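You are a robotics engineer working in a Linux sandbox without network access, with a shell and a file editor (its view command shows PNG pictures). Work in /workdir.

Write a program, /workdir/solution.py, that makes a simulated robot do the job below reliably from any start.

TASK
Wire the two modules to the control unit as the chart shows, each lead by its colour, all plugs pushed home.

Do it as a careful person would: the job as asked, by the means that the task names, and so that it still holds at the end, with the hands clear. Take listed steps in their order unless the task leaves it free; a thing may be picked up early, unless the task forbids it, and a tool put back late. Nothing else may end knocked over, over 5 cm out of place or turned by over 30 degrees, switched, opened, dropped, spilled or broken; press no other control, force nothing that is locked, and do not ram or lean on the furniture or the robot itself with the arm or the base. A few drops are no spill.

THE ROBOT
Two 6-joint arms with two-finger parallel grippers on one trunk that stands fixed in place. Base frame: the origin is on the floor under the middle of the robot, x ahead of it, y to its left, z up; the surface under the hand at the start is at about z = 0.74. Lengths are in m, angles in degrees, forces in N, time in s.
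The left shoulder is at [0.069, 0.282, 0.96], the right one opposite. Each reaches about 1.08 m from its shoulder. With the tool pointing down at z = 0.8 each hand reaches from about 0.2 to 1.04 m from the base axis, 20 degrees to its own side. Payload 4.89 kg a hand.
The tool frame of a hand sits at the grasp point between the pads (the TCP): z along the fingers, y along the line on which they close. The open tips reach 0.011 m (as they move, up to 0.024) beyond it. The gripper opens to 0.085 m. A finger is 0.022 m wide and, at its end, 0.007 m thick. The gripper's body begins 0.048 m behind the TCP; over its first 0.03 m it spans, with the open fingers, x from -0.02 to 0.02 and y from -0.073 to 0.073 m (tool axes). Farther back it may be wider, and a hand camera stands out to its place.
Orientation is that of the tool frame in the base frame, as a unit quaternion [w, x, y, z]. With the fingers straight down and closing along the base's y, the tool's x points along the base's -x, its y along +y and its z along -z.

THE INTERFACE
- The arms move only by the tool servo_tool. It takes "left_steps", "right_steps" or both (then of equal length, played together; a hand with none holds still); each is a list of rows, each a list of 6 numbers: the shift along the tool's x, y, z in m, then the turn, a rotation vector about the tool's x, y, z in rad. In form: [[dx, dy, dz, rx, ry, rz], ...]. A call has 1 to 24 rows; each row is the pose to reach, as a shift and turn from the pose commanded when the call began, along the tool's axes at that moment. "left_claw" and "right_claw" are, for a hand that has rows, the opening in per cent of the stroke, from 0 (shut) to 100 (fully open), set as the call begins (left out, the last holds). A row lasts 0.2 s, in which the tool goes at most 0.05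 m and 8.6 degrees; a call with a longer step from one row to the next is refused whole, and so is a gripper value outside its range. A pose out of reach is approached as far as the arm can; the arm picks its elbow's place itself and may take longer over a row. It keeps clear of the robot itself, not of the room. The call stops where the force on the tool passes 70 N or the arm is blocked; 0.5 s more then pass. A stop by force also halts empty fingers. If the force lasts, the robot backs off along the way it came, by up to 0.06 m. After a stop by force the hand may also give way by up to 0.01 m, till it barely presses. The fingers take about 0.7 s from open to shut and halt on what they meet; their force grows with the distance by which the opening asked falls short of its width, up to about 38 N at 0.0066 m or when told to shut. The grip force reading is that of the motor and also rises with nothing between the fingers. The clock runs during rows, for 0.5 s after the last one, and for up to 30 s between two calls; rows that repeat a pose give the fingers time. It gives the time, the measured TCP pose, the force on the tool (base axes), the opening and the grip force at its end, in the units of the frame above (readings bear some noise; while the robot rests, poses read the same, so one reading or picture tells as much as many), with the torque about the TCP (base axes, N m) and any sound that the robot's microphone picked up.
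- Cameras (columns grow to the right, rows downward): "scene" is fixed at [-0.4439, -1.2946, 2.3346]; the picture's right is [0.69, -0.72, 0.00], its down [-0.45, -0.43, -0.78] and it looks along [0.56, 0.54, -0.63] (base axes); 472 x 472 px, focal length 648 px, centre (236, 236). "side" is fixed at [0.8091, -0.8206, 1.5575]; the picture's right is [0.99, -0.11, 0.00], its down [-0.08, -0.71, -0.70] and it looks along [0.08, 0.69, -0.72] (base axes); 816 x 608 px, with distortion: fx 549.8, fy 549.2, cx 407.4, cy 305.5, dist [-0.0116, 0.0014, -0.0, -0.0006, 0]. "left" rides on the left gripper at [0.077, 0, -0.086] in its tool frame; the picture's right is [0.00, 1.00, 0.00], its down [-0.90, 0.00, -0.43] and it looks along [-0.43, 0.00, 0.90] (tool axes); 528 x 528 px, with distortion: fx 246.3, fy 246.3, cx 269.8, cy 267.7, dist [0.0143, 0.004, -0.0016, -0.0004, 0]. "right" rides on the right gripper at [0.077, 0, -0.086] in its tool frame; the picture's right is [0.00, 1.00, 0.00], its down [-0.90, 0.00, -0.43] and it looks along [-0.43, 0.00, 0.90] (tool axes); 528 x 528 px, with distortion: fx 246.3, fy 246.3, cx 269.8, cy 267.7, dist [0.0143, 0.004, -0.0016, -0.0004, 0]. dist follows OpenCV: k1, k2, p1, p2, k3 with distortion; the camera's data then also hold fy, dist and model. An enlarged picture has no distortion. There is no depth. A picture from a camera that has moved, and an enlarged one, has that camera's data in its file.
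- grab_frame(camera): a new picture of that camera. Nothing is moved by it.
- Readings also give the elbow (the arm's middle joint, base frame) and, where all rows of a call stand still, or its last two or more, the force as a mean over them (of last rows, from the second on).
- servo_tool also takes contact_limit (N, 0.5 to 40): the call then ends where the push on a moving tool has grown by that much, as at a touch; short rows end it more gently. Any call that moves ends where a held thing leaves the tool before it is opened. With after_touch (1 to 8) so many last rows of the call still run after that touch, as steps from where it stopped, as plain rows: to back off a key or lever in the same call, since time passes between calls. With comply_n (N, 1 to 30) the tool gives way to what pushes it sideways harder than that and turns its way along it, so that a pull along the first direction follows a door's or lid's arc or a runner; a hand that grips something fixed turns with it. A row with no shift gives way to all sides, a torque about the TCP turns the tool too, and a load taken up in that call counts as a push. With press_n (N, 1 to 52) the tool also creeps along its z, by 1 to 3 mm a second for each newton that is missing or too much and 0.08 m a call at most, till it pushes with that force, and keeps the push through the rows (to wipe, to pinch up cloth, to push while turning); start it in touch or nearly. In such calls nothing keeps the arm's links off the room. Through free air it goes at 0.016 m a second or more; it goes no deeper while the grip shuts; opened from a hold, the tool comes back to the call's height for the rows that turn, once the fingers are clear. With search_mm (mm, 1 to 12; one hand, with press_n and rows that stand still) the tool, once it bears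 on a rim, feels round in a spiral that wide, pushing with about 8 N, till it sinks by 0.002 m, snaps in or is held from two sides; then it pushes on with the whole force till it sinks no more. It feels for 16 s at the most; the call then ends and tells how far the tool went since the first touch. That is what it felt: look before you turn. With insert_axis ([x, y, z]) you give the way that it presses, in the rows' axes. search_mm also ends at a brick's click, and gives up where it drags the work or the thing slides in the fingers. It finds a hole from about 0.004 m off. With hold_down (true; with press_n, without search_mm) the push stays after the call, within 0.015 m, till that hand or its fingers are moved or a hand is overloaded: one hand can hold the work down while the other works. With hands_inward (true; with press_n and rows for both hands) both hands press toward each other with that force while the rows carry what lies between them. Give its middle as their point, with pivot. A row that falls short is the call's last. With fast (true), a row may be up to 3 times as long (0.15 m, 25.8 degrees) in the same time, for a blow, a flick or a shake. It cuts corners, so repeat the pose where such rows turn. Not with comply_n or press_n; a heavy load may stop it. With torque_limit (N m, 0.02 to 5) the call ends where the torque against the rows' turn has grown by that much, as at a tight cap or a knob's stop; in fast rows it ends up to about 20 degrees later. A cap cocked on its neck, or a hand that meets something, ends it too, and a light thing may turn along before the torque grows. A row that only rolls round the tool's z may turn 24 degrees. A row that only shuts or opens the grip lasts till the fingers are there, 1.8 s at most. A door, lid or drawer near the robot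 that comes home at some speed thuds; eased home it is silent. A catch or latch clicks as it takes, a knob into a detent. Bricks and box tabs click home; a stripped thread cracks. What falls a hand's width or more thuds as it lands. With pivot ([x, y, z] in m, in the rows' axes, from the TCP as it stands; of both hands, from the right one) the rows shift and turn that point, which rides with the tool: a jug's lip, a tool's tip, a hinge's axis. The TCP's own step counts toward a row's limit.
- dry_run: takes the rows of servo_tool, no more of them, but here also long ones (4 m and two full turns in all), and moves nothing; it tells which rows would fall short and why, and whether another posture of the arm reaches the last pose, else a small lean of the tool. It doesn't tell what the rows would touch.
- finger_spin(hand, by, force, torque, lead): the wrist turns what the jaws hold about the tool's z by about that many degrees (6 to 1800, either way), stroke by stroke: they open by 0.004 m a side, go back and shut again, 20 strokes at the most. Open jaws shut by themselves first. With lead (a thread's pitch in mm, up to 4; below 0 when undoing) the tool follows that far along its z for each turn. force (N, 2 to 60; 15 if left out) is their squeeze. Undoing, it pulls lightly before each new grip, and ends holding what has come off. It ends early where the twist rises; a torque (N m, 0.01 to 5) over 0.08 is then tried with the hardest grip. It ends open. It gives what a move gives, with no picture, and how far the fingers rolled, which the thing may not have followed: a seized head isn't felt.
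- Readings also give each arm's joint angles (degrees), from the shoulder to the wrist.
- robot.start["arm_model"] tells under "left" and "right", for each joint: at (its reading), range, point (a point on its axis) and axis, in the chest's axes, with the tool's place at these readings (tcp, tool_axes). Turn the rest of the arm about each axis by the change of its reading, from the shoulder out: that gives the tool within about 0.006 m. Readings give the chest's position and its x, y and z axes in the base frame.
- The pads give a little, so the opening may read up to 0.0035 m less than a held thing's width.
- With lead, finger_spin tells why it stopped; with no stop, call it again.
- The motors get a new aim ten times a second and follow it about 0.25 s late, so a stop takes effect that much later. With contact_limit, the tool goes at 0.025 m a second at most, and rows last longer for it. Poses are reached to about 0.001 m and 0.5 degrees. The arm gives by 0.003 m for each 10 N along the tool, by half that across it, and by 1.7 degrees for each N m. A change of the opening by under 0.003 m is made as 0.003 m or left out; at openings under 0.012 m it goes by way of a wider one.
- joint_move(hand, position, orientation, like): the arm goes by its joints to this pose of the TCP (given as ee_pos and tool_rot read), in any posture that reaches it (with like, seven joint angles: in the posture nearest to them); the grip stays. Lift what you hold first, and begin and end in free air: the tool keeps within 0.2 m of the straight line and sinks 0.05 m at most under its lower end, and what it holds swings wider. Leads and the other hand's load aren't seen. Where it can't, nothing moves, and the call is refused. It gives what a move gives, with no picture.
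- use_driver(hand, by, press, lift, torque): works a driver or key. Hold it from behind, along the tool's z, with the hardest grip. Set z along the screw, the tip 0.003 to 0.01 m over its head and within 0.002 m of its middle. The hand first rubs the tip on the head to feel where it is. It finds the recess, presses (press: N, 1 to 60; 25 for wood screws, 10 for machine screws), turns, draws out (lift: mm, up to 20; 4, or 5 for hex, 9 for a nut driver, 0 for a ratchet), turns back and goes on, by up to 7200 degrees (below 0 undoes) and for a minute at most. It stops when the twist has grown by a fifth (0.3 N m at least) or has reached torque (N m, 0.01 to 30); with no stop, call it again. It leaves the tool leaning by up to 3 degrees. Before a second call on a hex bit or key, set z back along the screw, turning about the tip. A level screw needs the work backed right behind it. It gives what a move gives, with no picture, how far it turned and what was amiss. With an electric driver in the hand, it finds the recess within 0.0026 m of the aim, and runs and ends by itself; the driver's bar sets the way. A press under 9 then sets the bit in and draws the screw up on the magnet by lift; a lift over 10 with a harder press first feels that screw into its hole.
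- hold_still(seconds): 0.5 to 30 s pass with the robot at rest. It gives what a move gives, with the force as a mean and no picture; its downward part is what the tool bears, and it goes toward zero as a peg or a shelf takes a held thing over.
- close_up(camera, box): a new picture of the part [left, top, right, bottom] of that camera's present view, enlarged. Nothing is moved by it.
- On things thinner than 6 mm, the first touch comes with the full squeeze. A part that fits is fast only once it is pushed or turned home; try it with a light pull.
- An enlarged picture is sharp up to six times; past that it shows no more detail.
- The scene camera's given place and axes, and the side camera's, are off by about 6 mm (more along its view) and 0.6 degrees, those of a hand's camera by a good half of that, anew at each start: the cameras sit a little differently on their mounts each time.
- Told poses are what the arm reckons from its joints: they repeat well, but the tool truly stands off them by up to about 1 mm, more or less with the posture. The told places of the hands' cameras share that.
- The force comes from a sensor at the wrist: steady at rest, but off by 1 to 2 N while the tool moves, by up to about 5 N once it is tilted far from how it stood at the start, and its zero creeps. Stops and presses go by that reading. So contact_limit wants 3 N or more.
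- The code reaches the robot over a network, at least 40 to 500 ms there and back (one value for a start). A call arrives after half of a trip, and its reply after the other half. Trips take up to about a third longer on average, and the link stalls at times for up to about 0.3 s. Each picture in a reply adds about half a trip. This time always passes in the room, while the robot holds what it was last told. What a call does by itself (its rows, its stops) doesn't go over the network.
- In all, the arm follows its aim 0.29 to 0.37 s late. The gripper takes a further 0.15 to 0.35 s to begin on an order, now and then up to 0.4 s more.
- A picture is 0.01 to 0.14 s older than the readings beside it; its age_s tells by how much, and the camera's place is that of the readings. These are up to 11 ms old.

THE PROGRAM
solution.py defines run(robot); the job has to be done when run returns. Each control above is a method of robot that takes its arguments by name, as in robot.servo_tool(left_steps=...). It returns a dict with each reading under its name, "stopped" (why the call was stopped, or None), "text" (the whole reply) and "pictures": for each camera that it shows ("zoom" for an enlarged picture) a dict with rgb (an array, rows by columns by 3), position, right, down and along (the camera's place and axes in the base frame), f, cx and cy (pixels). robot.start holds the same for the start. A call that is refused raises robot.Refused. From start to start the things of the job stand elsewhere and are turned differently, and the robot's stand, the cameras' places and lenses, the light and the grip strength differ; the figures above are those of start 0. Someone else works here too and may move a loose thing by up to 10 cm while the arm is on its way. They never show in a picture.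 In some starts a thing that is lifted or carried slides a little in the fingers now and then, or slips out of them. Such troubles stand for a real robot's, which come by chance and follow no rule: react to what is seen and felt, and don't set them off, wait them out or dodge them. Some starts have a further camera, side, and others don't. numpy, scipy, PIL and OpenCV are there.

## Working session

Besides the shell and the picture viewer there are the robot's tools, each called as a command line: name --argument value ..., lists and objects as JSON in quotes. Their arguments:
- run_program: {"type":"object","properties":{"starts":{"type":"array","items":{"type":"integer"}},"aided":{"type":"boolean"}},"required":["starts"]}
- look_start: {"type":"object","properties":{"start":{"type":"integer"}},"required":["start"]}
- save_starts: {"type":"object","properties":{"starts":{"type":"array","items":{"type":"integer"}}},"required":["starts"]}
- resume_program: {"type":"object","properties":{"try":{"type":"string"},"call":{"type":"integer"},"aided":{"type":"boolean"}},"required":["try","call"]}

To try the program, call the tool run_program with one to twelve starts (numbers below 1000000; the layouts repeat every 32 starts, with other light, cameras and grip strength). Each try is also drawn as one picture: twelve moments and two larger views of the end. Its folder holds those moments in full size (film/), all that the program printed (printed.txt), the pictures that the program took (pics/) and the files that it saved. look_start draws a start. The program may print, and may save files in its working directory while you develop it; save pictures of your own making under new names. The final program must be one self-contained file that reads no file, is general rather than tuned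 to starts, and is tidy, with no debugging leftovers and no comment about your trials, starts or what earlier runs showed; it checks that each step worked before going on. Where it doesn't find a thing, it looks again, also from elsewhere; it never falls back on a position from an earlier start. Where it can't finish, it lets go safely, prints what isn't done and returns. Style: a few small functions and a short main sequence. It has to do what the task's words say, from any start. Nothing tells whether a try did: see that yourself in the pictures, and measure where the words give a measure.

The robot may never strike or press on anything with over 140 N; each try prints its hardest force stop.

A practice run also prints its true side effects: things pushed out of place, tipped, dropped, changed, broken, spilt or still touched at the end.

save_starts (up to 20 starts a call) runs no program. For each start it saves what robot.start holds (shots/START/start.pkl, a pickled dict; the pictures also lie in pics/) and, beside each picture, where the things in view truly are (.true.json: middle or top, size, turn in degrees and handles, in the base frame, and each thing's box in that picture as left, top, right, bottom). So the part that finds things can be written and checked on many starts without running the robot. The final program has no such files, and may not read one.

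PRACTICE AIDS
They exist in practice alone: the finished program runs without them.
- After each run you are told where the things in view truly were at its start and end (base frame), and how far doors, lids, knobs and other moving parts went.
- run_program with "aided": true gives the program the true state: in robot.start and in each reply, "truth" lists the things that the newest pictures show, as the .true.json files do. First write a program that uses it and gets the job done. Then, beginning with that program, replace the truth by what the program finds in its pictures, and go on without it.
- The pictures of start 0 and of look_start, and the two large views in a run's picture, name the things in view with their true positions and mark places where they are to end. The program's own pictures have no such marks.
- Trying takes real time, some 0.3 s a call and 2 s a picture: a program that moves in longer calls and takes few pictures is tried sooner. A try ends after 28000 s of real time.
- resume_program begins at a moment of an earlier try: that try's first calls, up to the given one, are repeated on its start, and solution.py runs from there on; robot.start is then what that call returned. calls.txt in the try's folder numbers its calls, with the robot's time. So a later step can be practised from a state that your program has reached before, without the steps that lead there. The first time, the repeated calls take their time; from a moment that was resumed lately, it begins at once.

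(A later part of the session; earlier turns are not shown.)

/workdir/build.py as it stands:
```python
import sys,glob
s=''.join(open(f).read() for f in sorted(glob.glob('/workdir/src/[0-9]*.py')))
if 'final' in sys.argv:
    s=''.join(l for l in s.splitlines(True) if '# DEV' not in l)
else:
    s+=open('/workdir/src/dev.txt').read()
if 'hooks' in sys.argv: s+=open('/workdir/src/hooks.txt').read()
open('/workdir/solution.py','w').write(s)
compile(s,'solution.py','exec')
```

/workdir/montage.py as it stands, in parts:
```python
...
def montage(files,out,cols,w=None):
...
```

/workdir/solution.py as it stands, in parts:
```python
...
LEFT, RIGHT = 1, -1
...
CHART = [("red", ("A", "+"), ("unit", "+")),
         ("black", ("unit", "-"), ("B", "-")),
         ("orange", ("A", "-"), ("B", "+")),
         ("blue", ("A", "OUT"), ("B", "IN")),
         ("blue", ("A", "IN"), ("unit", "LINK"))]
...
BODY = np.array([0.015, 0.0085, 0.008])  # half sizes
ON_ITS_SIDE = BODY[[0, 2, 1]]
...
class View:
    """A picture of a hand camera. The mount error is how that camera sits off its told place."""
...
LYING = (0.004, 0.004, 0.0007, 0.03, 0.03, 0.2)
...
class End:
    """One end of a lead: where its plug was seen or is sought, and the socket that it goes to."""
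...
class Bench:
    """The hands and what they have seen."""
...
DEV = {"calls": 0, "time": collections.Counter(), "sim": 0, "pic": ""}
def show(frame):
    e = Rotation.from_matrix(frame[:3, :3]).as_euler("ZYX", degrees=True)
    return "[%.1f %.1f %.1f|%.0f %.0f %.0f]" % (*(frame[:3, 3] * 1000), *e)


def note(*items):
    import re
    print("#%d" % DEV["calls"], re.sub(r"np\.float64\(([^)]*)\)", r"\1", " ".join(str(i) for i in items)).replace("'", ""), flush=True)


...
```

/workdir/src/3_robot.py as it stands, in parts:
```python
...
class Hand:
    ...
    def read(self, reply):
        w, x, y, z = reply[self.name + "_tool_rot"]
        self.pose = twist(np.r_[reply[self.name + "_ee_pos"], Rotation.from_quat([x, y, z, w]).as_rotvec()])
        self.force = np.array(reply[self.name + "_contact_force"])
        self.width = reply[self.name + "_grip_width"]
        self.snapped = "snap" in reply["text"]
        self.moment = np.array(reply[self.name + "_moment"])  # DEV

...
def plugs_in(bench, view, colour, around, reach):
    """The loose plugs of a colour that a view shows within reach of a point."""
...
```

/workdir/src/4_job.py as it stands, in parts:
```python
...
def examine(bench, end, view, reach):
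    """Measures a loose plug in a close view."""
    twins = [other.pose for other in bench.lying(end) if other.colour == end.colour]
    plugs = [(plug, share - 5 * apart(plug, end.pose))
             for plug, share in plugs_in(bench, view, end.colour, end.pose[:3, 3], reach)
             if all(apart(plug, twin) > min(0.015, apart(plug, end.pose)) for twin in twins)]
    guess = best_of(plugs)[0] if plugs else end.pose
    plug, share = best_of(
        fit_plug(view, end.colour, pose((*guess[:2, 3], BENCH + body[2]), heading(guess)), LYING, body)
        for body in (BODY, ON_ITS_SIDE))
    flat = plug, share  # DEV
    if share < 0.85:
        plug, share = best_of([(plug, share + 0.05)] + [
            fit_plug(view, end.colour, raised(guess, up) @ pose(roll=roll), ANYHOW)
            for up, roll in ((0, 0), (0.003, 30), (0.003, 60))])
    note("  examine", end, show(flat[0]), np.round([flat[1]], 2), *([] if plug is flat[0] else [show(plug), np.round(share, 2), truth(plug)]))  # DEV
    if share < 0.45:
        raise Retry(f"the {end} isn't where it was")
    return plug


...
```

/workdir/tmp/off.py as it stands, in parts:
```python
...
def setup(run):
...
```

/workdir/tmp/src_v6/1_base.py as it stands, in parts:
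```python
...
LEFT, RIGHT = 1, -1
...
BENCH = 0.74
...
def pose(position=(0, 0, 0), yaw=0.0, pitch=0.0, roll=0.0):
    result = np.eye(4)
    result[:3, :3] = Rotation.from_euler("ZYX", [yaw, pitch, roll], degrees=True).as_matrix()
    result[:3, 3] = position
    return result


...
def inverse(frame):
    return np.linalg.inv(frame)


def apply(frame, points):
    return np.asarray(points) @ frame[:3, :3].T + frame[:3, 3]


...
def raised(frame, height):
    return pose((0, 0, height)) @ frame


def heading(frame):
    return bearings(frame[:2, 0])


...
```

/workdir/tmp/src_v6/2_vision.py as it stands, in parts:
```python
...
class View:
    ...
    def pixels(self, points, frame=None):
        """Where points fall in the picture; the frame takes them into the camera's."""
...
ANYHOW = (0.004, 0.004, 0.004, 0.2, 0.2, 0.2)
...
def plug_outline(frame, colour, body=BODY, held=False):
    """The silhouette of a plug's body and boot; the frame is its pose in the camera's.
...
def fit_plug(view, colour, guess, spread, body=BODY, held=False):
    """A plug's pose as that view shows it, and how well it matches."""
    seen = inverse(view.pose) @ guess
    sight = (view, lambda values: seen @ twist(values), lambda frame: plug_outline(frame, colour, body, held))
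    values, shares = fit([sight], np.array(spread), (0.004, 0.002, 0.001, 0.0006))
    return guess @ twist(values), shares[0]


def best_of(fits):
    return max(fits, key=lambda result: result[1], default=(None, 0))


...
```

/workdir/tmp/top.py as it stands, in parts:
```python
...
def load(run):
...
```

View /workdir/tmp/m.png

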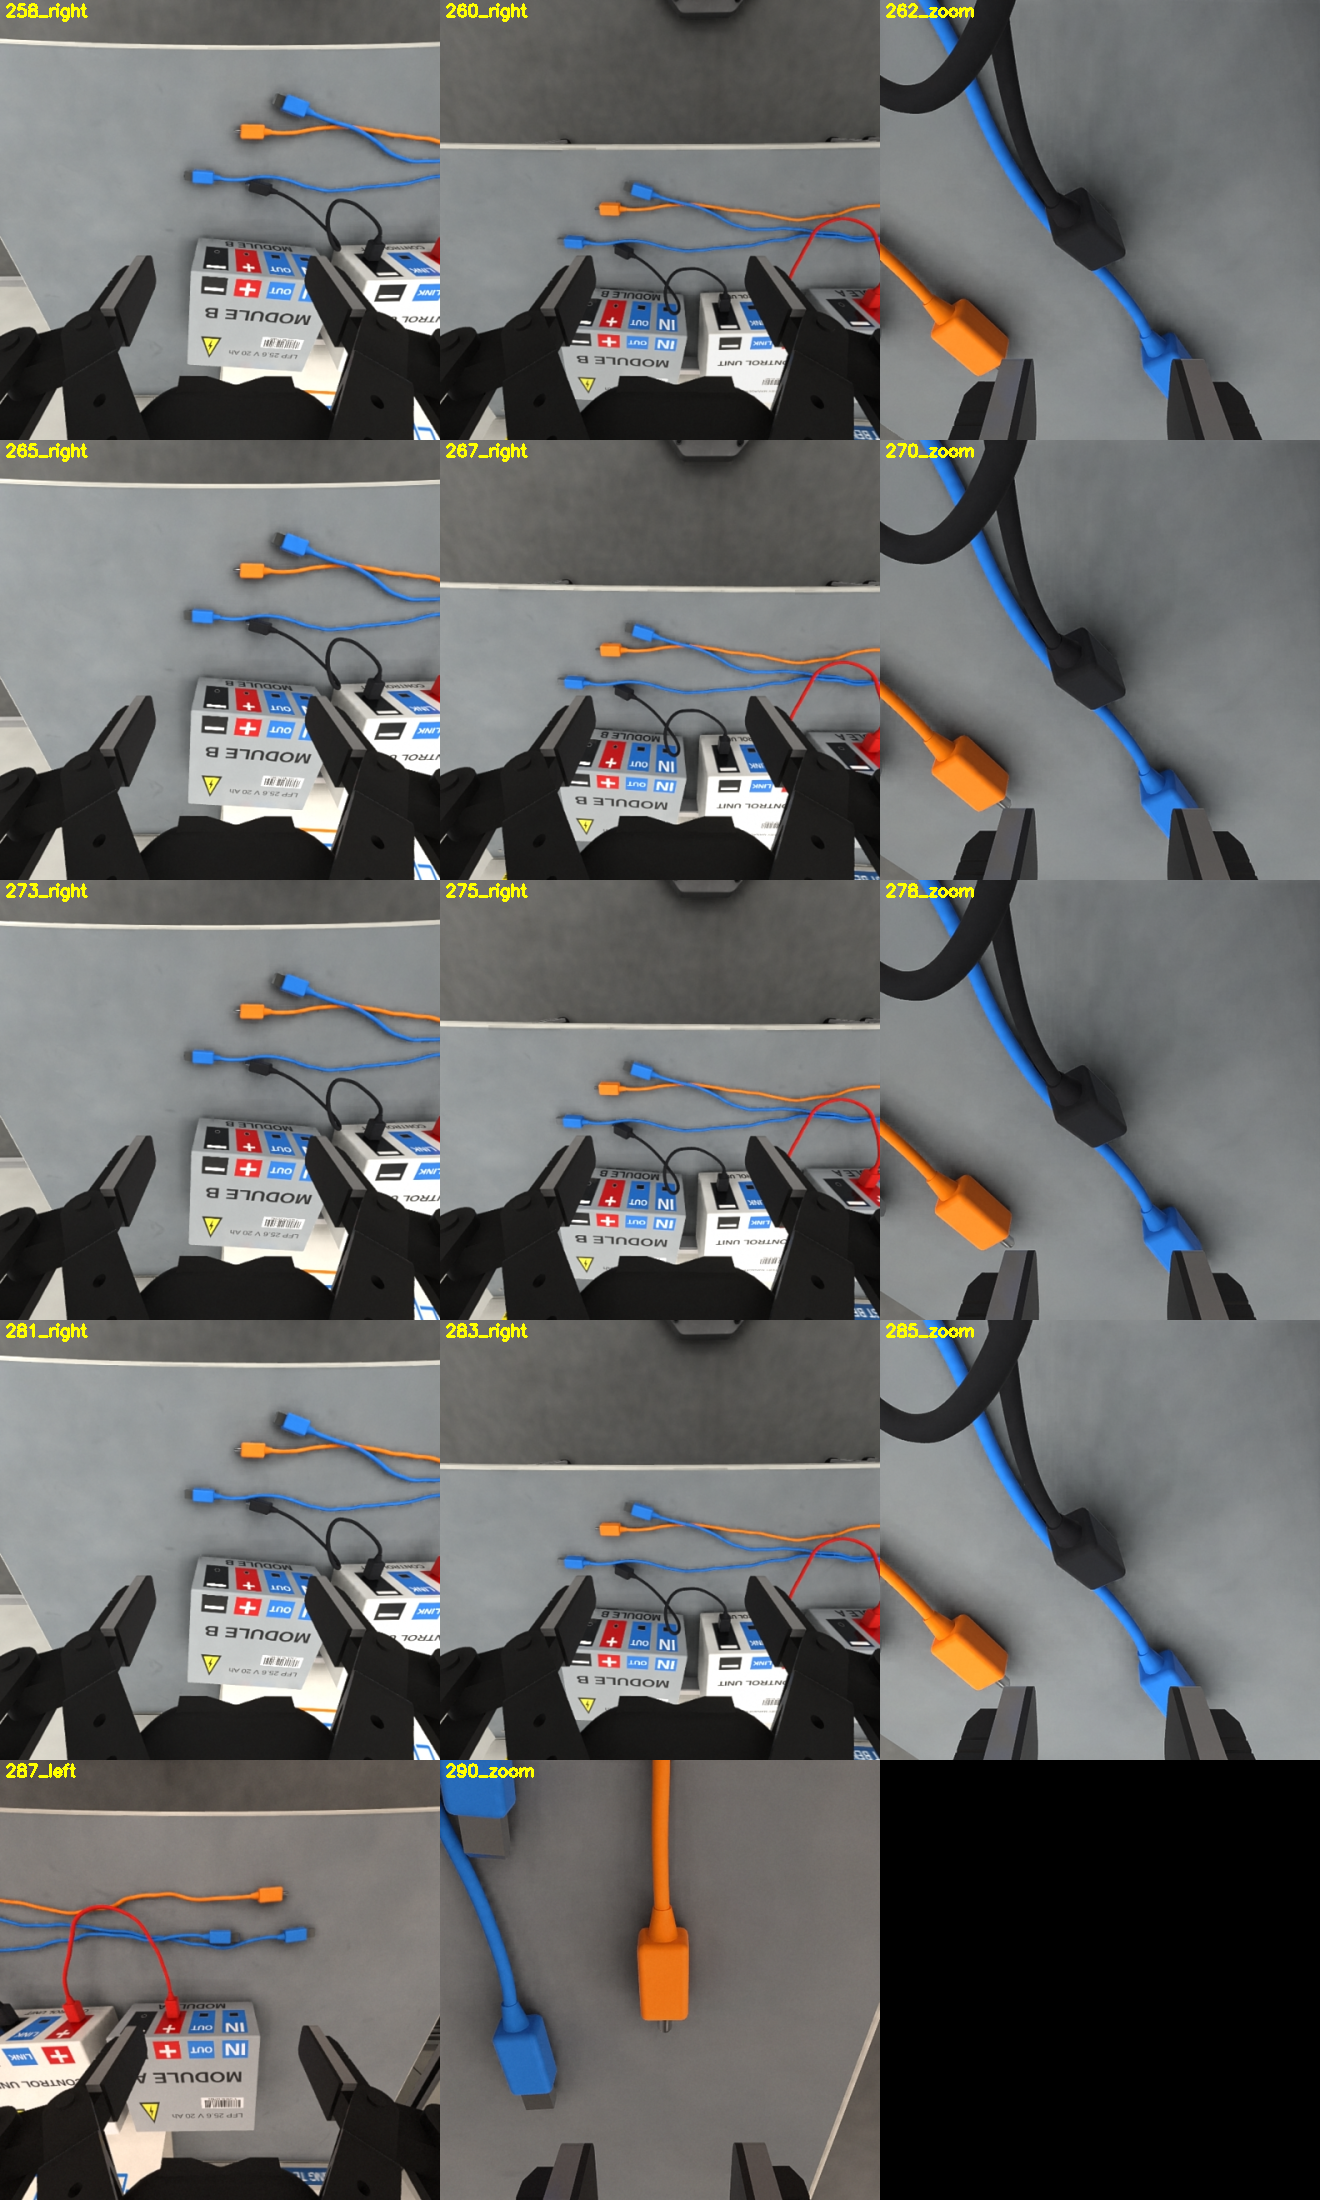

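```bash
cd /workdir && cat > tmp/t20.py <<'EOF'
import sys;sys.path.insert(0,'/workdir/tmp')
from off import *
import time
b,view=setup('runs/016_start20')
end=b.leads[1][1]; b.leads[1][0].home=True
for e in b.ends:
    if e is not end: e.pose=pose((0.6,0.5,BENCH))
for n in (258,260):
    v=view(n,RIGHT); ps=plugs_in(b,v,'black',np.array([0.8,-0.2,0.74]),0.2)
    print(n,[(show(p),round(s,2)) for p,s in ps])
    if ps: end.pose=ps[0][0]
ims=[]
for n in (262,270,278,285):
    v=view(n,RIGHT)
    ps=plugs_in(b,v,'black',end.pose[:3,3],0.1); print(n,[(show(p),round(s,2)) for p,s in ps])
    t=time.time()
    fits=[(fit_plug(v,'black',raised(pose(end.pose[:3,3],heading(end.pose)+dy),0.003)@pose(pitch=pi,roll=ro),ANYHOW),(dy,pi,ro)) for dy in (-30,0,30) for pi in (0,20) for ro in (0,30,60)]
    fits.sort(key=lambda f:-f[0][1]); print(round(time.time()-t,1),[(show(f[0][0]),round(f[0][1],2),f[1]) for f in fits[:5]])
    im=v.rgb.astype(np.uint8).copy()
    for p,c in ((end.pose,(255,0,0)),(fits[0][0][0],(0,255,0))):
        pts=plug_outline(inverse(v.pose)@p,'black')[0]
        for u in v.pixels(apply(p,pts)): cv2.circle(im,tuple(u.astype(int)),1,c,-1)
    ims.append(im[:,:,::-1])
cv2.imwrite('tmp/m.png',np.hstack([cv2.resize(i[140:400,140:400],(400,400)) for i in ims]))
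EOF
python3 tmp/t20.py
```

```text
[0.86 0.9  1.   1.   1.   1.   1.   0.97]
258 [('[765.4 -215.5 748.4|-105 2 -2]', np.float64(0.5))]
260 [('[768.0 -219.4 748.4|-127 -5 -0]', np.float64(0.71))]
262 []
0.9 [('[760.2 -223.0 745.0|-95 28 1]', np.float64(0.58), (30, 0, 0)), ('[760.3 -222.9 745.1|-95 28 1]', np.float64(0.58), (30, 20, 0)), ('[760.1 -223.2 744.6|-95 28 1]', np.float64(0.58), (30, 20, 30)), ('[760.2 -223.0 744.9|-95 28 0]', np.float64(0.55), (30, 0, 30)), ('[763.4 -218.4 753.3|-97 28 0]', np.float64(0.44), (0, 20, 0))]
270 []
0.9 [('[760.4 -222.6 746.1|-96 29 0]', np.float64(0.56), (30, 0, 0)), ('[760.4 -222.6 746.2|-96 29 0]', np.float64(0.56), (30, 20, 0)), ('[760.4 -222.7 746.1|-96 29 0]', np.float64(0.56), (30, 20, 30)), ('[761.1 -221.7 747.9|-97 29 -0]', np.float64(0.53), (30, 0, 30)), ('[768.8 -215.9 752.0|-174 -4 -13]', np.float64(0.38), (-30, 20, 0))]
278 []
0.8 [('[760.3 -222.6 745.5|-96 29 0]', np.float64(0.52), (30, 20, 0)), ('[761.2 -221.4 747.7|-97 29 -0]', np.float64(0.5), (30, 20, 30)), ('[760.3 -222.6 745.5|-96 29 0]', np.float64(0.48), (30, 0, 0)), ('[761.3 -221.3 748.1|-97 29 0]', np.float64(0.48), (30, 0, 30)), ('[763.1 -218.6 752.3|-98 27 -1]', np.float64(0.41), (0, 0, 0))]
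285 []
0.9 [('[760.7 -223.0 746.0|-96 29 0]', np.float64(0.56), (30, 0, 30)), ('[760.9 -222.7 746.4|-96 29 -0]', np.float64(0.55), (30, 0, 0)), ('[760.6 -223.0 745.7|-96 29 0]', np.float64(0.5), (30, 20, 0)), ('[760.7 -222.0 746.3|-94 25 1]', np.float64(0.5), (30, 20, 30)), ('[769.7 -215.7 753.2|-176 -3 -16]', np.float64(0.36), (-30, 20, 0))]
```

View /workdir/tmp/m.png

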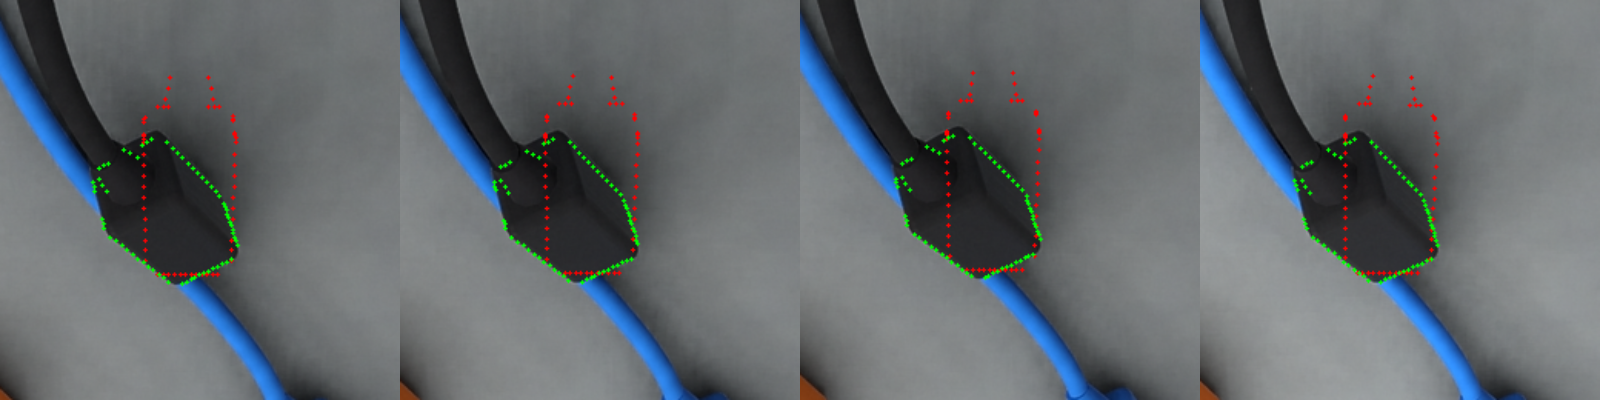

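```bash
cd /workdir && python3 - <<'EOF'
p='src/4_job.py'; s=open(p).read()
old=s[s.index("    if share < 0.85:\n        plug, share = best_of([(plug, share + 0.05)]"):s.index('    note("  examine"')]
new='''    for enough, yaws, pitches in ((0.85, [0], [0]), (0.6, (-30, 0, 30), (0, 20))):  # rolled, or any way at all
        if share < enough:
            plug, share = best_of([(plug, share + 0.05)] + [
                fit_plug(view, end.colour, raised(guess, 0.003 * any(turn)) @ pose((0, 0, 0), *turn), ANYHOW)
                for turn in product(yaws, pitches, (0, 30, 60))])
'''
s=s.replace(old,new)
open(p,'w').write(s)
EOF
python3 build.py; ls runs/*/kept/far_* | wc -l; cat tmp/drawkept.py | head -20; grep -h "examine" runs/01[2-5]_*/log.txt | python3 -c "
import sys,re
rows=[]
for l in sys.stdin:
    m=re.search(r'\] \[([0-9.]+)\](.*)',l)
    if not m: continue
    f=float(m.group(1)); m2=re.search(r'\] ([0-9.]+)',m.group(2)); s=float(m2.group(1)) if m2 else f
    rows.append((max(s,f),l.strip()))
print(len(rows)); [print(r[1][:200]) for r in sorted(rows)[:15]]"
```

```text
626
import sys,pickle;sys.path.insert(0,'/workdir');sys.path.insert(0,'/workdir/tmp')
from solution import *
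from montage import montage
def test(f,name,homes):
    (v,colour,p,boxes,edge),tr=pickle.load(open(f,'rb')); v=View(v['lens'],v['error'],v['gripper'])
    b=Bench.__new__(Bench); b.boxes=boxes; b.edge=edge; b.leads=[]
    for c,l,r in CHART:
        ends=End(c,LEFT,*l),End(c,RIGHT,*r); ends[0].other,ends[1].other=ends[1],ends[0]; b.leads.append(ends)
    b.ends=[e for l in b.leads for e in l]
    for e,h in zip(b.ends,homes): e.home=h=='1'
    end=[e for e in b.ends if str(e)==name][0]; end.pose=p
    path,obs=map_cables(b,end,v); plans=plan_draws(b,end,path,obs); print(len(path),len(obs),len(plans))
    im=np.ascontiguousarray(cv2.resize(v.rgb.astype(np.uint8),None,fx=2,fy=2)[...,::-1])
    def P(p): return tuple(int(a) for a in 2*v.pixels(np.array([*p[:2],0.746])))
    for o in obs: cv2.circle(im,P(o),0,(255,0,255),-1)
    for p in path: cv2.circle(im,P(p),2,(0,255,0),-1)
    for cable,shift,ps in plans[:1]:
        cv2.arrowedLine(im,P(cable[:2,3]),P(cable[:2,3]+shift),(0,255,255),2); cv2.circle(im,P(end.pose[:2,3]+ps),12,(0,255,255),2)
    return im[:760]
montage([test(*eval(a)) for a in sys.argv[1:]],'/workdir/tmp/m.png',2,900)
1236
#224   examine black plug for unit - [776.6 -486.5 748.0|143 0 0] [0.]
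#232   examine black plug for unit - [747.6 -509.5 748.0|143 0 0] [0.]
#236   examine orange plug for A - [724.2 157.7 748.0|-5 0 0] [0.]
#240   examine black plug for unit - [747.3 -509.1 748.0|143 0 0] [0.]
#248   examine black plug for unit - [776.3 -486.1 748.0|143 0 0] [0.]
#453   examine blue plug for unit LINK [644.3 122.3 748.0|4 0 0] [0.]
#628   examine blue plug for unit LINK [795.5 -221.0 748.0|-70 0 0] [0.]
#637   examine blue plug for unit LINK [795.3 -220.7 748.0|-70 0 0] [0.]
#646   examine blue plug for unit LINK [795.4 -220.8 748.0|-70 0 0] [0.]
#670   examine black plug for unit - [747.8 -509.8 748.0|144 0 0] [0.]
#654   examine black plug for unit - [776.5 -485.9 748.0|142 -0 0] [0.02]
#662   examine black plug for unit - [776.3 -486.0 748.0|143 0 -0] [0.02]
#202   examine black plug for B - [705.5 -245.1 748.3|-82 0 4] [0.25] [706.0 -243.0 752.5|-79 11 16] 0.55 <-2.0 0.4 0.0 tilt 78>
#159   examine black plug for unit - [779.1 -412.4 747.7|83 -1 -7] [0.57]
#122   examine red plug for A + [707.3 100.5 748.7|70 -1 2] [0.25] [704.9 99.7 749.0|71 -2 33] 0.59 <-1.1 0.3 3.5 tilt 90>
```

```bash
cd /workdir && python3 - <<'EOF'
p='src/4_job.py'; s=open(p).read()
old=s[s.index("    plug, share = best_of(\n        fit_plug(view, end.colour, pose((*guess[:2, 3]"):s.index('    note("  examine"')]
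new='''    flat = [fit_plug(view, end.colour, pose((*guess[:2, 3], BENCH + body[2]), heading(guess)), LYING, body)
            for body in (BODY, ON_ITS_SIDE)]
    fits = [(plug, share + 0.05) for plug, share in flat]
    for enough, yaws, pitches in ((0.9, [0], [0]), (0.6, (-30, 0, 30), (0, 20))):  # rolled, or held up by its lead
        if best_of(fits)[1] < enough:
            fits += [fit_plug(view, end.colour, raised(guess, 0.003 * any(turn)) @ pose((0, 0, 0), *turn), ANYHOW)
                     for turn in product(yaws, pitches, (0, 30, 60))]
    plug, share = best_of(fits)
    flat = best_of(flat)  # DEV
'''
s=s.replace(old,new)
open(p,'w').write(s)
EOF
python3 build.py; cat > tmp/exall.py <<'EOF'
import sys,pickle,glob,io,contextlib;sys.path.insert(0,'/workdir');sys.path.insert(0,'/workdir/tmp')
from solution import *
import solution
from montage import montage
from multiprocessing import Pool
import warnings; warnings.simplefilter('ignore')
def test(f):
    try: (v,colour,p,boxes),tr=pickle.load(open(f,'rb')); v=View(v['lens'],v['error'],v['gripper'])
    except Exception as e: return None
    b=Bench.__new__(Bench); b.boxes=boxes; b.edge=0.6; b.leads=[]
    for c,l,r in CHART:
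        ends=End(c,LEFT,*l),End(c,RIGHT,*r); ends[0].other,ends[1].other=ends[1],ends[0]; b.leads.append(ends)
    b.ends=[e for l in b.leads for e in l]
    end=[e for e in b.ends if e.colour==colour][0]; end.pose=p
    DEV['truth']=tr; n=[0]; real=solution.fit_plug
    def counted(*a,**k): n[0]+=a[3] is ANYHOW; return real(*a,**k)
    solution.fit_plug=counted
    o=io.StringIO()
    with contextlib.redirect_stdout(o):
        try: plug=examine(b,end,v,0.1)
        except Retry: plug=None
    solution.fit_plug=real
    if n[0]<=3: return None
    im=np.ascontiguousarray(v.rgb.astype(np.uint8)[...,::-1])
    if plug is not None:
        for u in v.pixels(apply(plug,plug_outline(inverse(v.pose)@plug,colour)[0])): cv2.circle(im,tuple(u.astype(int)),1,(0,255,0),-1)
    return f,o.getvalue().strip(),im
if __name__=='__main__':
    rs=[r for r in Pool(4).map(test,sorted(glob.glob('runs/*/kept/far_*'))) if r]
    for r in rs: print(r[0][5:],r[1][10:])
    montage([r[2] for r in rs][:24],'/workdir/tmp/m.png',6,300)
EOF
nproc; time python3 tmp/exall.py
```

```text
2
012_start35/kept/far_453.pkl ne blue plug for A OUT [644.3 122.3 748.0|4 0 0] [0.]
014_start79/kept/far_236.pkl ne orange plug for A - [724.2 157.7 748.0|-5 0 0] [0.]
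015_start74/kept/far_122.pkl ne red plug for A + [707.3 100.5 748.7|70 -1 2] [0.25] [704.9 99.7 749.0|71 -2 33] 0.59 <-1.1 0.3 3.5 tilt 90>
real	1m12.234s
user	2m21.634s
sys	0m0.513s
```

View /workdir/tmp/m.png

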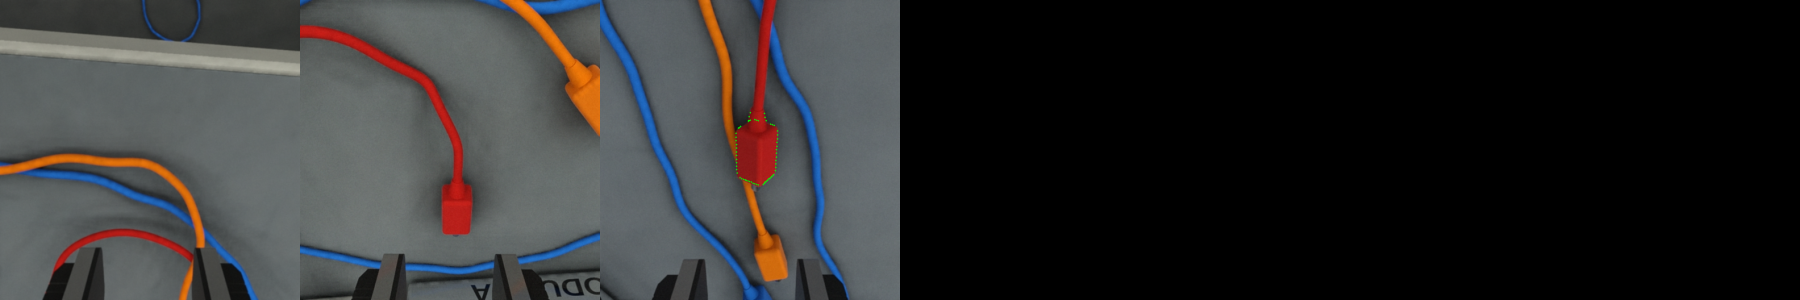

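```bash
cd /workdir && python3 build.py hooks && awk 'length>120 && !/# DEV/' src/*.py
```

```text
(no output)
```

run_program --starts '[18,20,24,50,76,19,22,52]' --aided true

```text
start 18: the program ran to its end; ended at 886 s after 427 calls; force stops 0; side effects: none; picture: runs/017_start18/film.png
truly, at the start (base frame, m): red lead middle [0.989, 0.464, 0.744]; red plug middle [0.891, 0.437, 0.748], turned 125.0 degrees; red plug middle [0.932, 0.38, 0.748], turned 125.0 degrees; blue lead middle [0.83, 0.104, 0.743]; blue plug middle [0.799, 0.387, 0.748], turned 0.0 degrees; blue plug middle [0.838, -0.177, 0.748], turned 172.0 degrees; black lead middle [0.977, -0.482, 0.744]; black plug middle [0.896, -0.42, 0.748], turned 73.0 degrees; black plug middle [0.875, -0.487, 0.748], turned 73.0 degrees; blue lead middle [0.804, 0.02, 0.744]; blue plug middle [0.846, 0.303, 0.748], turned -13.0 degrees; blue plug middle [0.795, -0.265, 0.748], turned -179.0 degrees; orange lead middle [0.731, 0.035, 0.743]; orange plug middle [0.732, 0.32, 0.748], turned 0.0 degrees; orange plug middle [0.731, -0.249, 0.748], turned 180.0 degrees; first string module middle [0.97, 0.217, 0.786], turned -90.0 degrees
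truly, at the end (base frame, m): red lead middle [0.766, 0.123, 0.766]; red plug middle [0.856, 0.05, 0.783], turned -91.0 degrees; red plug middle [0.855, 0.194, 0.783], turned -89.0 degrees; blue lead middle [0.733, 0.12, 0.757]; blue plug middle [0.857, 0.285, 0.783], turned -90.0 degrees; blue plug middle [0.857, 0.0, 0.783], turned -90.0 degrees; black lead middle [0.765, -0.154, 0.77]; black plug middle [0.83, -0.268, 0.783], turned -95.0 degrees; black plug middle [0.856, -0.051, 0.783], turned -88.0 degrees; blue lead middle [0.731, 0.06, 0.758]; blue plug middle [0.856, 0.239, 0.783], turned -89.0 degrees; blue plug middle [0.838, -0.133, 0.783], turned -95.0 degrees; orange lead middle [0.728, -0.031, 0.761]; orange plug middle [0.855, 0.15, 0.783], turned -90.0 degrees; orange plug middle [0.832, -0.224, 0.783], turned -93.0 degrees
stopped in row 3 (right hand): the held thing left the tool; the commanded pose is now the measured one
the blue plug for unit LINK slipped out #427 real time 00:26:40 1442 {servo_tool: 1297, grab_frame: 27, close_up: 66}

start 20: the program ran to its end; ended at 869 s after 480 calls; force stops 0; side effects: none; picture: runs/017_start20/film.png
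truly, at the start (base frame, m): red lead middle [0.944, 0.48, 0.744]; red plug middle [0.847, 0.451, 0.748], turned 127.0 degrees; red plug middle [0.888, 0.395, 0.748], turned 127.0 degrees; blue lead middle [0.759, 0.095, 0.743]; blue plug middle [0.739, 0.381, 0.748], turned 4.0 degrees; blue plug middle [0.778, -0.191, 0.748], turned -176.0 degrees; black lead middle [0.963, -0.368, 0.744]; black plug middle [0.861, -0.374, 0.748], turned 114.0 degrees; black plug middle [0.889, -0.438, 0.748], turned 114.0 degrees; blue lead middle [0.817, 0.007, 0.743]; blue plug middle [0.817, 0.293, 0.748], turned 0.0 degrees; blue plug middle [0.818, -0.28, 0.748], turned -180.0 degrees; orange lead middle [0.704, 0.051, 0.743]; orange plug middle [0.689, 0.335, 0.748], turned 3.0 degrees; orange plug middle [0.721, -0.234, 0.748], turned -177.0 degrees; first string module middle [0.954, 0.222, 0.786], turned -89.0 degrees
truly, at the end (base frame, m): red lead middle [0.757, 0.123, 0.767]; red plug middle [0.855, 0.059, 0.783], turned -91.0 degrees; red plug middle [0.838, 0.197, 0.783], turned -87.0 degrees; blue lead middle [0.711, 0.145, 0.757]; blue plug middle [0.839, 0.288, 0.783], turned -89.0 degrees; blue plug middle [0.857, 0.009, 0.783], turned -90.0 degrees; black lead middle [0.78, -0.161, 0.769]; black plug middle [0.84, -0.279, 0.783], turned 87.0 degrees; black plug middle [0.856, -0.042, 0.783], turned -88.0 degrees; blue lead middle [0.734, 0.047, 0.758]; blue plug middle [0.84, 0.242, 0.783], turned -88.0 degrees; blue plug middle [0.855, -0.145, 0.783], turned -96.0 degrees; orange lead middle [0.731, -0.039, 0.762]; orange plug middle [0.839, 0.153, 0.783], turned -89.0 degrees; orange plug middle [0.845, -0.234, 0.783], turned -96.0 degrees
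the right arm fell short of its goal #480 real time 00:26:57 1448 {servo_tool: 1305, grab_frame: 25, close_up: 63}

start 24: the program ran to its end; ended at 888 s after 415 calls; force stops 0; side effects: none; picture: runs/017_start24/film.png
truly, at the start (base frame, m): red lead middle [0.905, 0.317, 0.744]; red plug middle [0.815, 0.364, 0.748], turned 83.0 degrees; red plug middle [0.806, 0.294, 0.748], turned 83.0 degrees; blue lead middle [0.794, -0.092, 0.743]; blue plug middle [0.796, 0.194, 0.748], turned -1.0 degrees; blue plug middle [0.791, -0.379, 0.748], turned 179.0 degrees; black lead middle [1.02, -0.525, 0.744]; black plug middle [0.919, -0.51, 0.748], turned 102.0 degrees; black plug middle [0.934, -0.579, 0.748], turned 102.0 degrees; blue lead middle [0.702, -0.103, 0.743]; blue plug middle [0.711, 0.183, 0.748], turned -2.0 degrees; blue plug middle [0.693, -0.389, 0.748], turned 178.0 degrees; orange lead middle [0.751, -0.185, 0.743]; orange plug middle [0.758, 0.099, 0.748], turned -1.0 degrees; orange plug middle [0.746, -0.47, 0.748], turned 179.0 degrees
truly, at the end (base frame, m): red lead middle [0.766, 0.023, 0.766]; red plug middle [0.855, -0.05, 0.783], turned -91.0 degrees; red plug middle [0.855, 0.094, 0.783], turned -89.0 degrees; blue lead middle [0.745, -0.058, 0.758]; blue plug middle [0.857, 0.139, 0.783], turned -89.0 degrees; blue plug middle [0.856, -0.25, 0.783], turned -91.0 degrees; black lead middle [0.783, -0.268, 0.77]; black plug middle [0.854, -0.385, 0.783], turned -91.0 degrees; black plug middle [0.856, -0.151, 0.783], turned -89.0 degrees; blue lead middle [0.722, 0.041, 0.758]; blue plug middle [0.857, 0.184, 0.783], turned -89.0 degrees; blue plug middle [0.857, -0.1, 0.783], turned -90.0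 degrees; orange lead middle [0.745, -0.148, 0.76]; orange plug middle [0.855, 0.049, 0.783], turned -89.0 degrees; orange plug middle [0.855, -0.34, 0.783], turned -90.0 degrees
 #415 real time 00:26:57 1406 {servo_tool: 1274, grab_frame: 23, close_up: 64}

start 50: the program ran to its end; ended at 822 s after 412 calls; force stops 0; side effects: none; picture: runs/017_start50/film.png
truly, at the start (base frame, m): red lead middle [0.989, 0.465, 0.744]; red plug middle [0.891, 0.437, 0.748], turned 125.0 degrees; red plug middle [0.931, 0.38, 0.748], turned 125.0 degrees; blue lead middle [0.83, 0.105, 0.743]; blue plug middle [0.799, 0.388, 0.748], turned 0.0 degrees; blue plug middle [0.838, -0.177, 0.748], turned 172.0 degrees; black lead middle [0.977, -0.481, 0.744]; black plug middle [0.896, -0.42, 0.748], turned 73.0 degrees; black plug middle [0.875, -0.487, 0.748], turned 73.0 degrees; blue lead middle [0.804, 0.021, 0.744]; blue plug middle [0.846, 0.303, 0.748], turned -13.0 degrees; blue plug middle [0.795, -0.265, 0.748], turned -179.0 degrees; orange lead middle [0.731, 0.036, 0.743]; orange plug middle [0.732, 0.321, 0.748], turned 0.0 degrees; orange plug middle [0.731, -0.249, 0.748], turned 180.0 degrees
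truly, at the end (base frame, m): red lead middle [0.765, 0.123, 0.768]; red plug middle [0.855, 0.051, 0.783], turned -91.0 degrees; red plug middle [0.855, 0.195, 0.783], turned -89.0 degrees; blue lead middle [0.733, 0.124, 0.758]; blue plug middle [0.856, 0.285, 0.783], turned -91.0 degrees; blue plug middle [0.857, 0.0, 0.783], turned -89.0 degrees; black lead middle [0.765, -0.155, 0.77]; black plug middle [0.829, -0.27, 0.783], turned -94.0 degrees; black plug middle [0.855, -0.05, 0.783], turned -89.0 degrees; blue lead middle [0.731, 0.059, 0.758]; blue plug middle [0.856, 0.24, 0.783], turned -89.0 degrees; blue plug middle [0.836, -0.136, 0.783], turned -93.0 degrees; orange lead middle [0.729, -0.033, 0.762]; orange plug middle [0.855, 0.15, 0.783], turned -90.0 degrees; orange plug middle [0.831, -0.226, 0.783], turned -92.0 degrees
 #412 real time 00:26:39 1384 {servo_tool: 1245, grab_frame: 27, close_up: 65}

start 76: the program ran to its end; ended at 1573 s after 700 calls; force stops 0; side effects: none; picture: runs/017_start76/film.png
truly, at the start (base frame, m): red lead middle [1.007, 0.431, 0.744]; red plug middle [0.934, 0.502, 0.748], turned 66.0 degrees; red plug middle [0.906, 0.438, 0.748], turned 66.0 degrees; blue lead middle [0.723, -0.043, 0.744]; blue plug middle [0.814, 0.225, 0.748], turned -27.0 degrees; blue plug middle [0.675, -0.323, 0.748], turned 171.0 degrees; black lead middle [0.865, -0.329, 0.744]; black plug middle [0.765, -0.347, 0.748], turned 121.0 degrees; black plug middle [0.801, -0.408, 0.748], turned 121.0 degrees; blue lead middle [0.681, 0.068, 0.743]; blue plug middle [0.676, 0.355, 0.748], turned 3.0 degrees; blue plug middle [0.669, -0.218, 0.748], turned 175.0 degrees; orange lead middle [0.771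, 0.06, 0.743]; orange plug middle [0.753, 0.34, 0.748], turned -6.0 degrees; orange plug middle [0.801, -0.221, 0.748], turned -178.0 degrees
truly, at the end (base frame, m): red lead middle [0.763, 0.136, 0.76]; red plug middle [0.833, 0.067, 0.782], turned -84.0 degrees; red plug middle [0.851, 0.23, 0.783], turned -84.0 degrees; blue lead middle [0.719, 0.082, 0.762]; blue plug middle [0.85, 0.275, 0.783], turned -84.0 degrees; blue plug middle [0.823, -0.104, 0.783], turned -90.0 degrees; black lead middle [0.758, -0.136, 0.767]; black plug middle [0.827, -0.239, 0.783], turned -90.0 degrees; black plug middle [0.848, -0.033, 0.782], turned -79.0 degrees; blue lead middle [0.73, 0.121, 0.767]; blue plug middle [0.847, 0.319, 0.783], turned -84.0 degrees; blue plug middle [0.842, 0.016, 0.783], turned -79.0 degrees; orange lead middle [0.692, 0.119, 0.771]; orange plug middle [0.854, 0.185, 0.783], turned -86.0 degrees; orange plug middle [0.718, 0.018, 0.751], turned 28.0 degrees
the orange plug for B + isn't where it was
the left hand was caught on its way
the left hand was caught on its way
the left hand was caught on its way
the right hand was caught on its way
Not done: the orange plug for B + isn't home. #700 real time 00:26:39 3155 {servo_tool: 2967, grab_frame: 67, close_up: 64}

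start 19: the program ran to its end; ended at 821 s after 414 calls; force stops 0; side effects: none; picture: runs/017_start19/film.png
truly, at the start (base frame, m): red lead middle [0.912, 0.456, 0.744]; red plug middle [0.813, 0.476, 0.748], turned 98.0 degrees; red plug middle [0.823, 0.407, 0.748], turned 98.0 degrees; blue lead middle [0.77, 0.119, 0.743]; blue plug middle [0.719, 0.4, 0.748], turned 15.0 degrees; blue plug middle [0.815, -0.164, 0.748], turned -170.0 degrees; black lead middle [0.858, -0.383, 0.744]; black plug middle [0.756, -0.391, 0.748], turned 115.0 degrees; black plug middle [0.785, -0.455, 0.748], turned 115.0 degrees; blue lead middle [0.656, 0.046, 0.743]; blue plug middle [0.646, 0.333, 0.748], turned 2.0 degrees; blue plug middle [0.666, -0.24, 0.748], turned -178.0 degrees; orange lead middle [0.756, 0.023, 0.743]; orange plug middle [0.727, 0.306, 0.748], turned 5.0 degrees; orange plug middle [0.785, -0.26, 0.748], turned -174.0 degrees; first string module middle [0.954, 0.213, 0.786], turned -90.0 degrees
truly, at the end (base frame, m): red lead middle [0.753, 0.115, 0.766]; red plug middle [0.847, 0.045, 0.783], turned -89.0 degrees; red plug middle [0.838, 0.191, 0.783], turned -89.0 degrees; blue lead middle [0.733, 0.039, 0.757]; blue plug middle [0.84, 0.236, 0.783], turned -90.0 degrees; blue plug middle [0.849, -0.151, 0.783], turned -93.0 degrees; black lead middle [0.77, -0.169, 0.769]; black plug middle [0.84, -0.285, 0.783], turned -96.0 degrees; black plug middle [0.85, -0.056, 0.783], turned -86.0 degrees; blue lead middle [0.711, 0.134, 0.759]; blue plug middle [0.84, 0.281, 0.783], turned -90.0 degrees; blue plug middle [0.85, -0.005, 0.783], turned -88.0 degrees; orange lead middle [0.73, -0.045, 0.76];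 orange plug middle [0.838, 0.147, 0.783], turned -90.0 degrees; orange plug middle [0.843, -0.241, 0.783], turned -93.0 degrees
the right hand was caught on its way
the right hand was caught on its way
the right hand was caught on its way #414 real time 00:26:39 1300 {servo_tool: 1176, grab_frame: 23, close_up: 55}

start 22: the program ran to its end; ended at 792 s after 396 calls; force stops 0; side effects: none; picture: runs/017_start22/film.png
truly, at the start (base frame, m): red lead middle [1.01, 0.38, 0.744]; red plug middle [0.909, 0.395, 0.748], turned 102.0 degrees; red plug middle [0.923, 0.326, 0.748], turned 102.0 degrees; blue lead middle [0.811, -0.045, 0.743]; blue plug middle [0.828, 0.241, 0.748], turned -4.0 degrees; blue plug middle [0.793, -0.331, 0.748], turned 176.0 degrees; black lead middle [1.027, -0.519, 0.744]; black plug middle [0.926, -0.511, 0.748], turned 105.0 degrees; black plug middle [0.944, -0.578, 0.748], turned 105.0 degrees; blue lead middle [0.657, -0.135, 0.743]; blue plug middle [0.631, 0.15, 0.748], turned 5.0 degrees; blue plug middle [0.683, -0.421, 0.748], turned -175.0 degrees; orange lead middle [0.766, -0.15, 0.743]; orange plug middle [0.763, 0.135, 0.748], turned 1.0 degrees; orange plug middle [0.772, -0.435, 0.748], turned -179.0 degrees; first string module middle [0.966, 0.114, 0.786], turned -87.0 degrees
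truly, at the end (base frame, m): red lead middle [0.764, 0.016, 0.765]; red plug middle [0.855, -0.05, 0.783], turned -91.0 degrees; red plug middle [0.852, 0.086, 0.783], turned -87.0 degrees; blue lead middle [0.729, -0.054, 0.758]; blue plug middle [0.852, 0.131, 0.783], turned -87.0 degrees; blue plug middle [0.848, -0.232, 0.783], turned -95.0 degrees; black lead middle [0.769, -0.254, 0.768]; black plug middle [0.837, -0.367, 0.783], turned -95.0 degrees; black plug middle [0.855, -0.151, 0.783], turned -89.0 degrees; blue lead middle [0.717, 0.032, 0.759]; blue plug middle [0.85, 0.175, 0.783], turned -87.0 degrees; blue plug middle [0.857, -0.1, 0.783], turned -90.0 degrees; orange lead middle [0.729, -0.138, 0.757]; orange plug middle [0.854, 0.041, 0.783], turned -87.0 degrees; orange plug middle [0.84, -0.322, 0.782], turned -94.0 degrees
 #396 real time 00:26:57 1287 {servo_tool: 1176, grab_frame: 21, close_up: 52}

start 52: the program ran to its end; ended at 809 s after 425 calls; force stops 0; side effects: none; picture: runs/017_start52/film.png
truly, at the start (base frame, m): red lead middle [0.944, 0.48, 0.744]; red plug middle [0.847, 0.451, 0.748], turned 127.0 degrees; red plug middle [0.888, 0.395, 0.748], turned 127.0 degrees; blue lead middle [0.759, 0.095, 0.743]; blue plug middle [0.739, 0.381, 0.748], turned 4.0 degrees; blue plug middle [0.778, -0.191, 0.748], turned -176.0 degrees; black lead middle [0.963, -0.368, 0.744]; black plug middle [0.861, -0.374, 0.748], turned 114.0 degrees; black plug middle [0.889, -0.438, 0.748], turned 114.0 degrees; blue lead middle [0.817, 0.007, 0.743]; blue plug middle [0.817, 0.293, 0.748], turned 0.0 degrees; blue plug middle [0.818, -0.28, 0.748], turned -180.0 degrees; orange lead middle [0.704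, 0.051, 0.743]; orange plug middle [0.689, 0.335, 0.748], turned 3.0 degrees; orange plug middle [0.721, -0.234, 0.748], turned -177.0 degrees; first string module middle [0.954, 0.222, 0.786], turned -89.0 degrees
truly, at the end (base frame, m): red lead middle [0.753, 0.12, 0.767]; red plug middle [0.847, 0.051, 0.783], turned -88.0 degrees; red plug middle [0.838, 0.197, 0.783], turned -87.0 degrees; blue lead middle [0.711, 0.138, 0.758]; blue plug middle [0.839, 0.288, 0.783], turned -89.0 degrees; black lead middle [0.799, -0.173, 0.778]; black plug middle [0.85, -0.287, 0.783], turned 87.0 degrees; black plug middle [0.854, -0.05, 0.783], turned -83.0 degrees; blue lead middle [0.739, 0.041, 0.76]; blue plug middle [0.84, 0.242, 0.783], turned -88.0 degrees; blue plug middle [0.856, -0.152, 0.783], turned -92.0 degrees; orange lead middle [0.738, -0.044, 0.76]; orange plug middle [0.839, 0.153, 0.783], turned -89.0 degrees; orange plug middle [0.851, -0.242, 0.783], turned -92.0 degrees
 #425 real time 00:26:56 1322 {servo_tool: 1188, grab_frame: 26, close_up: 61}
```

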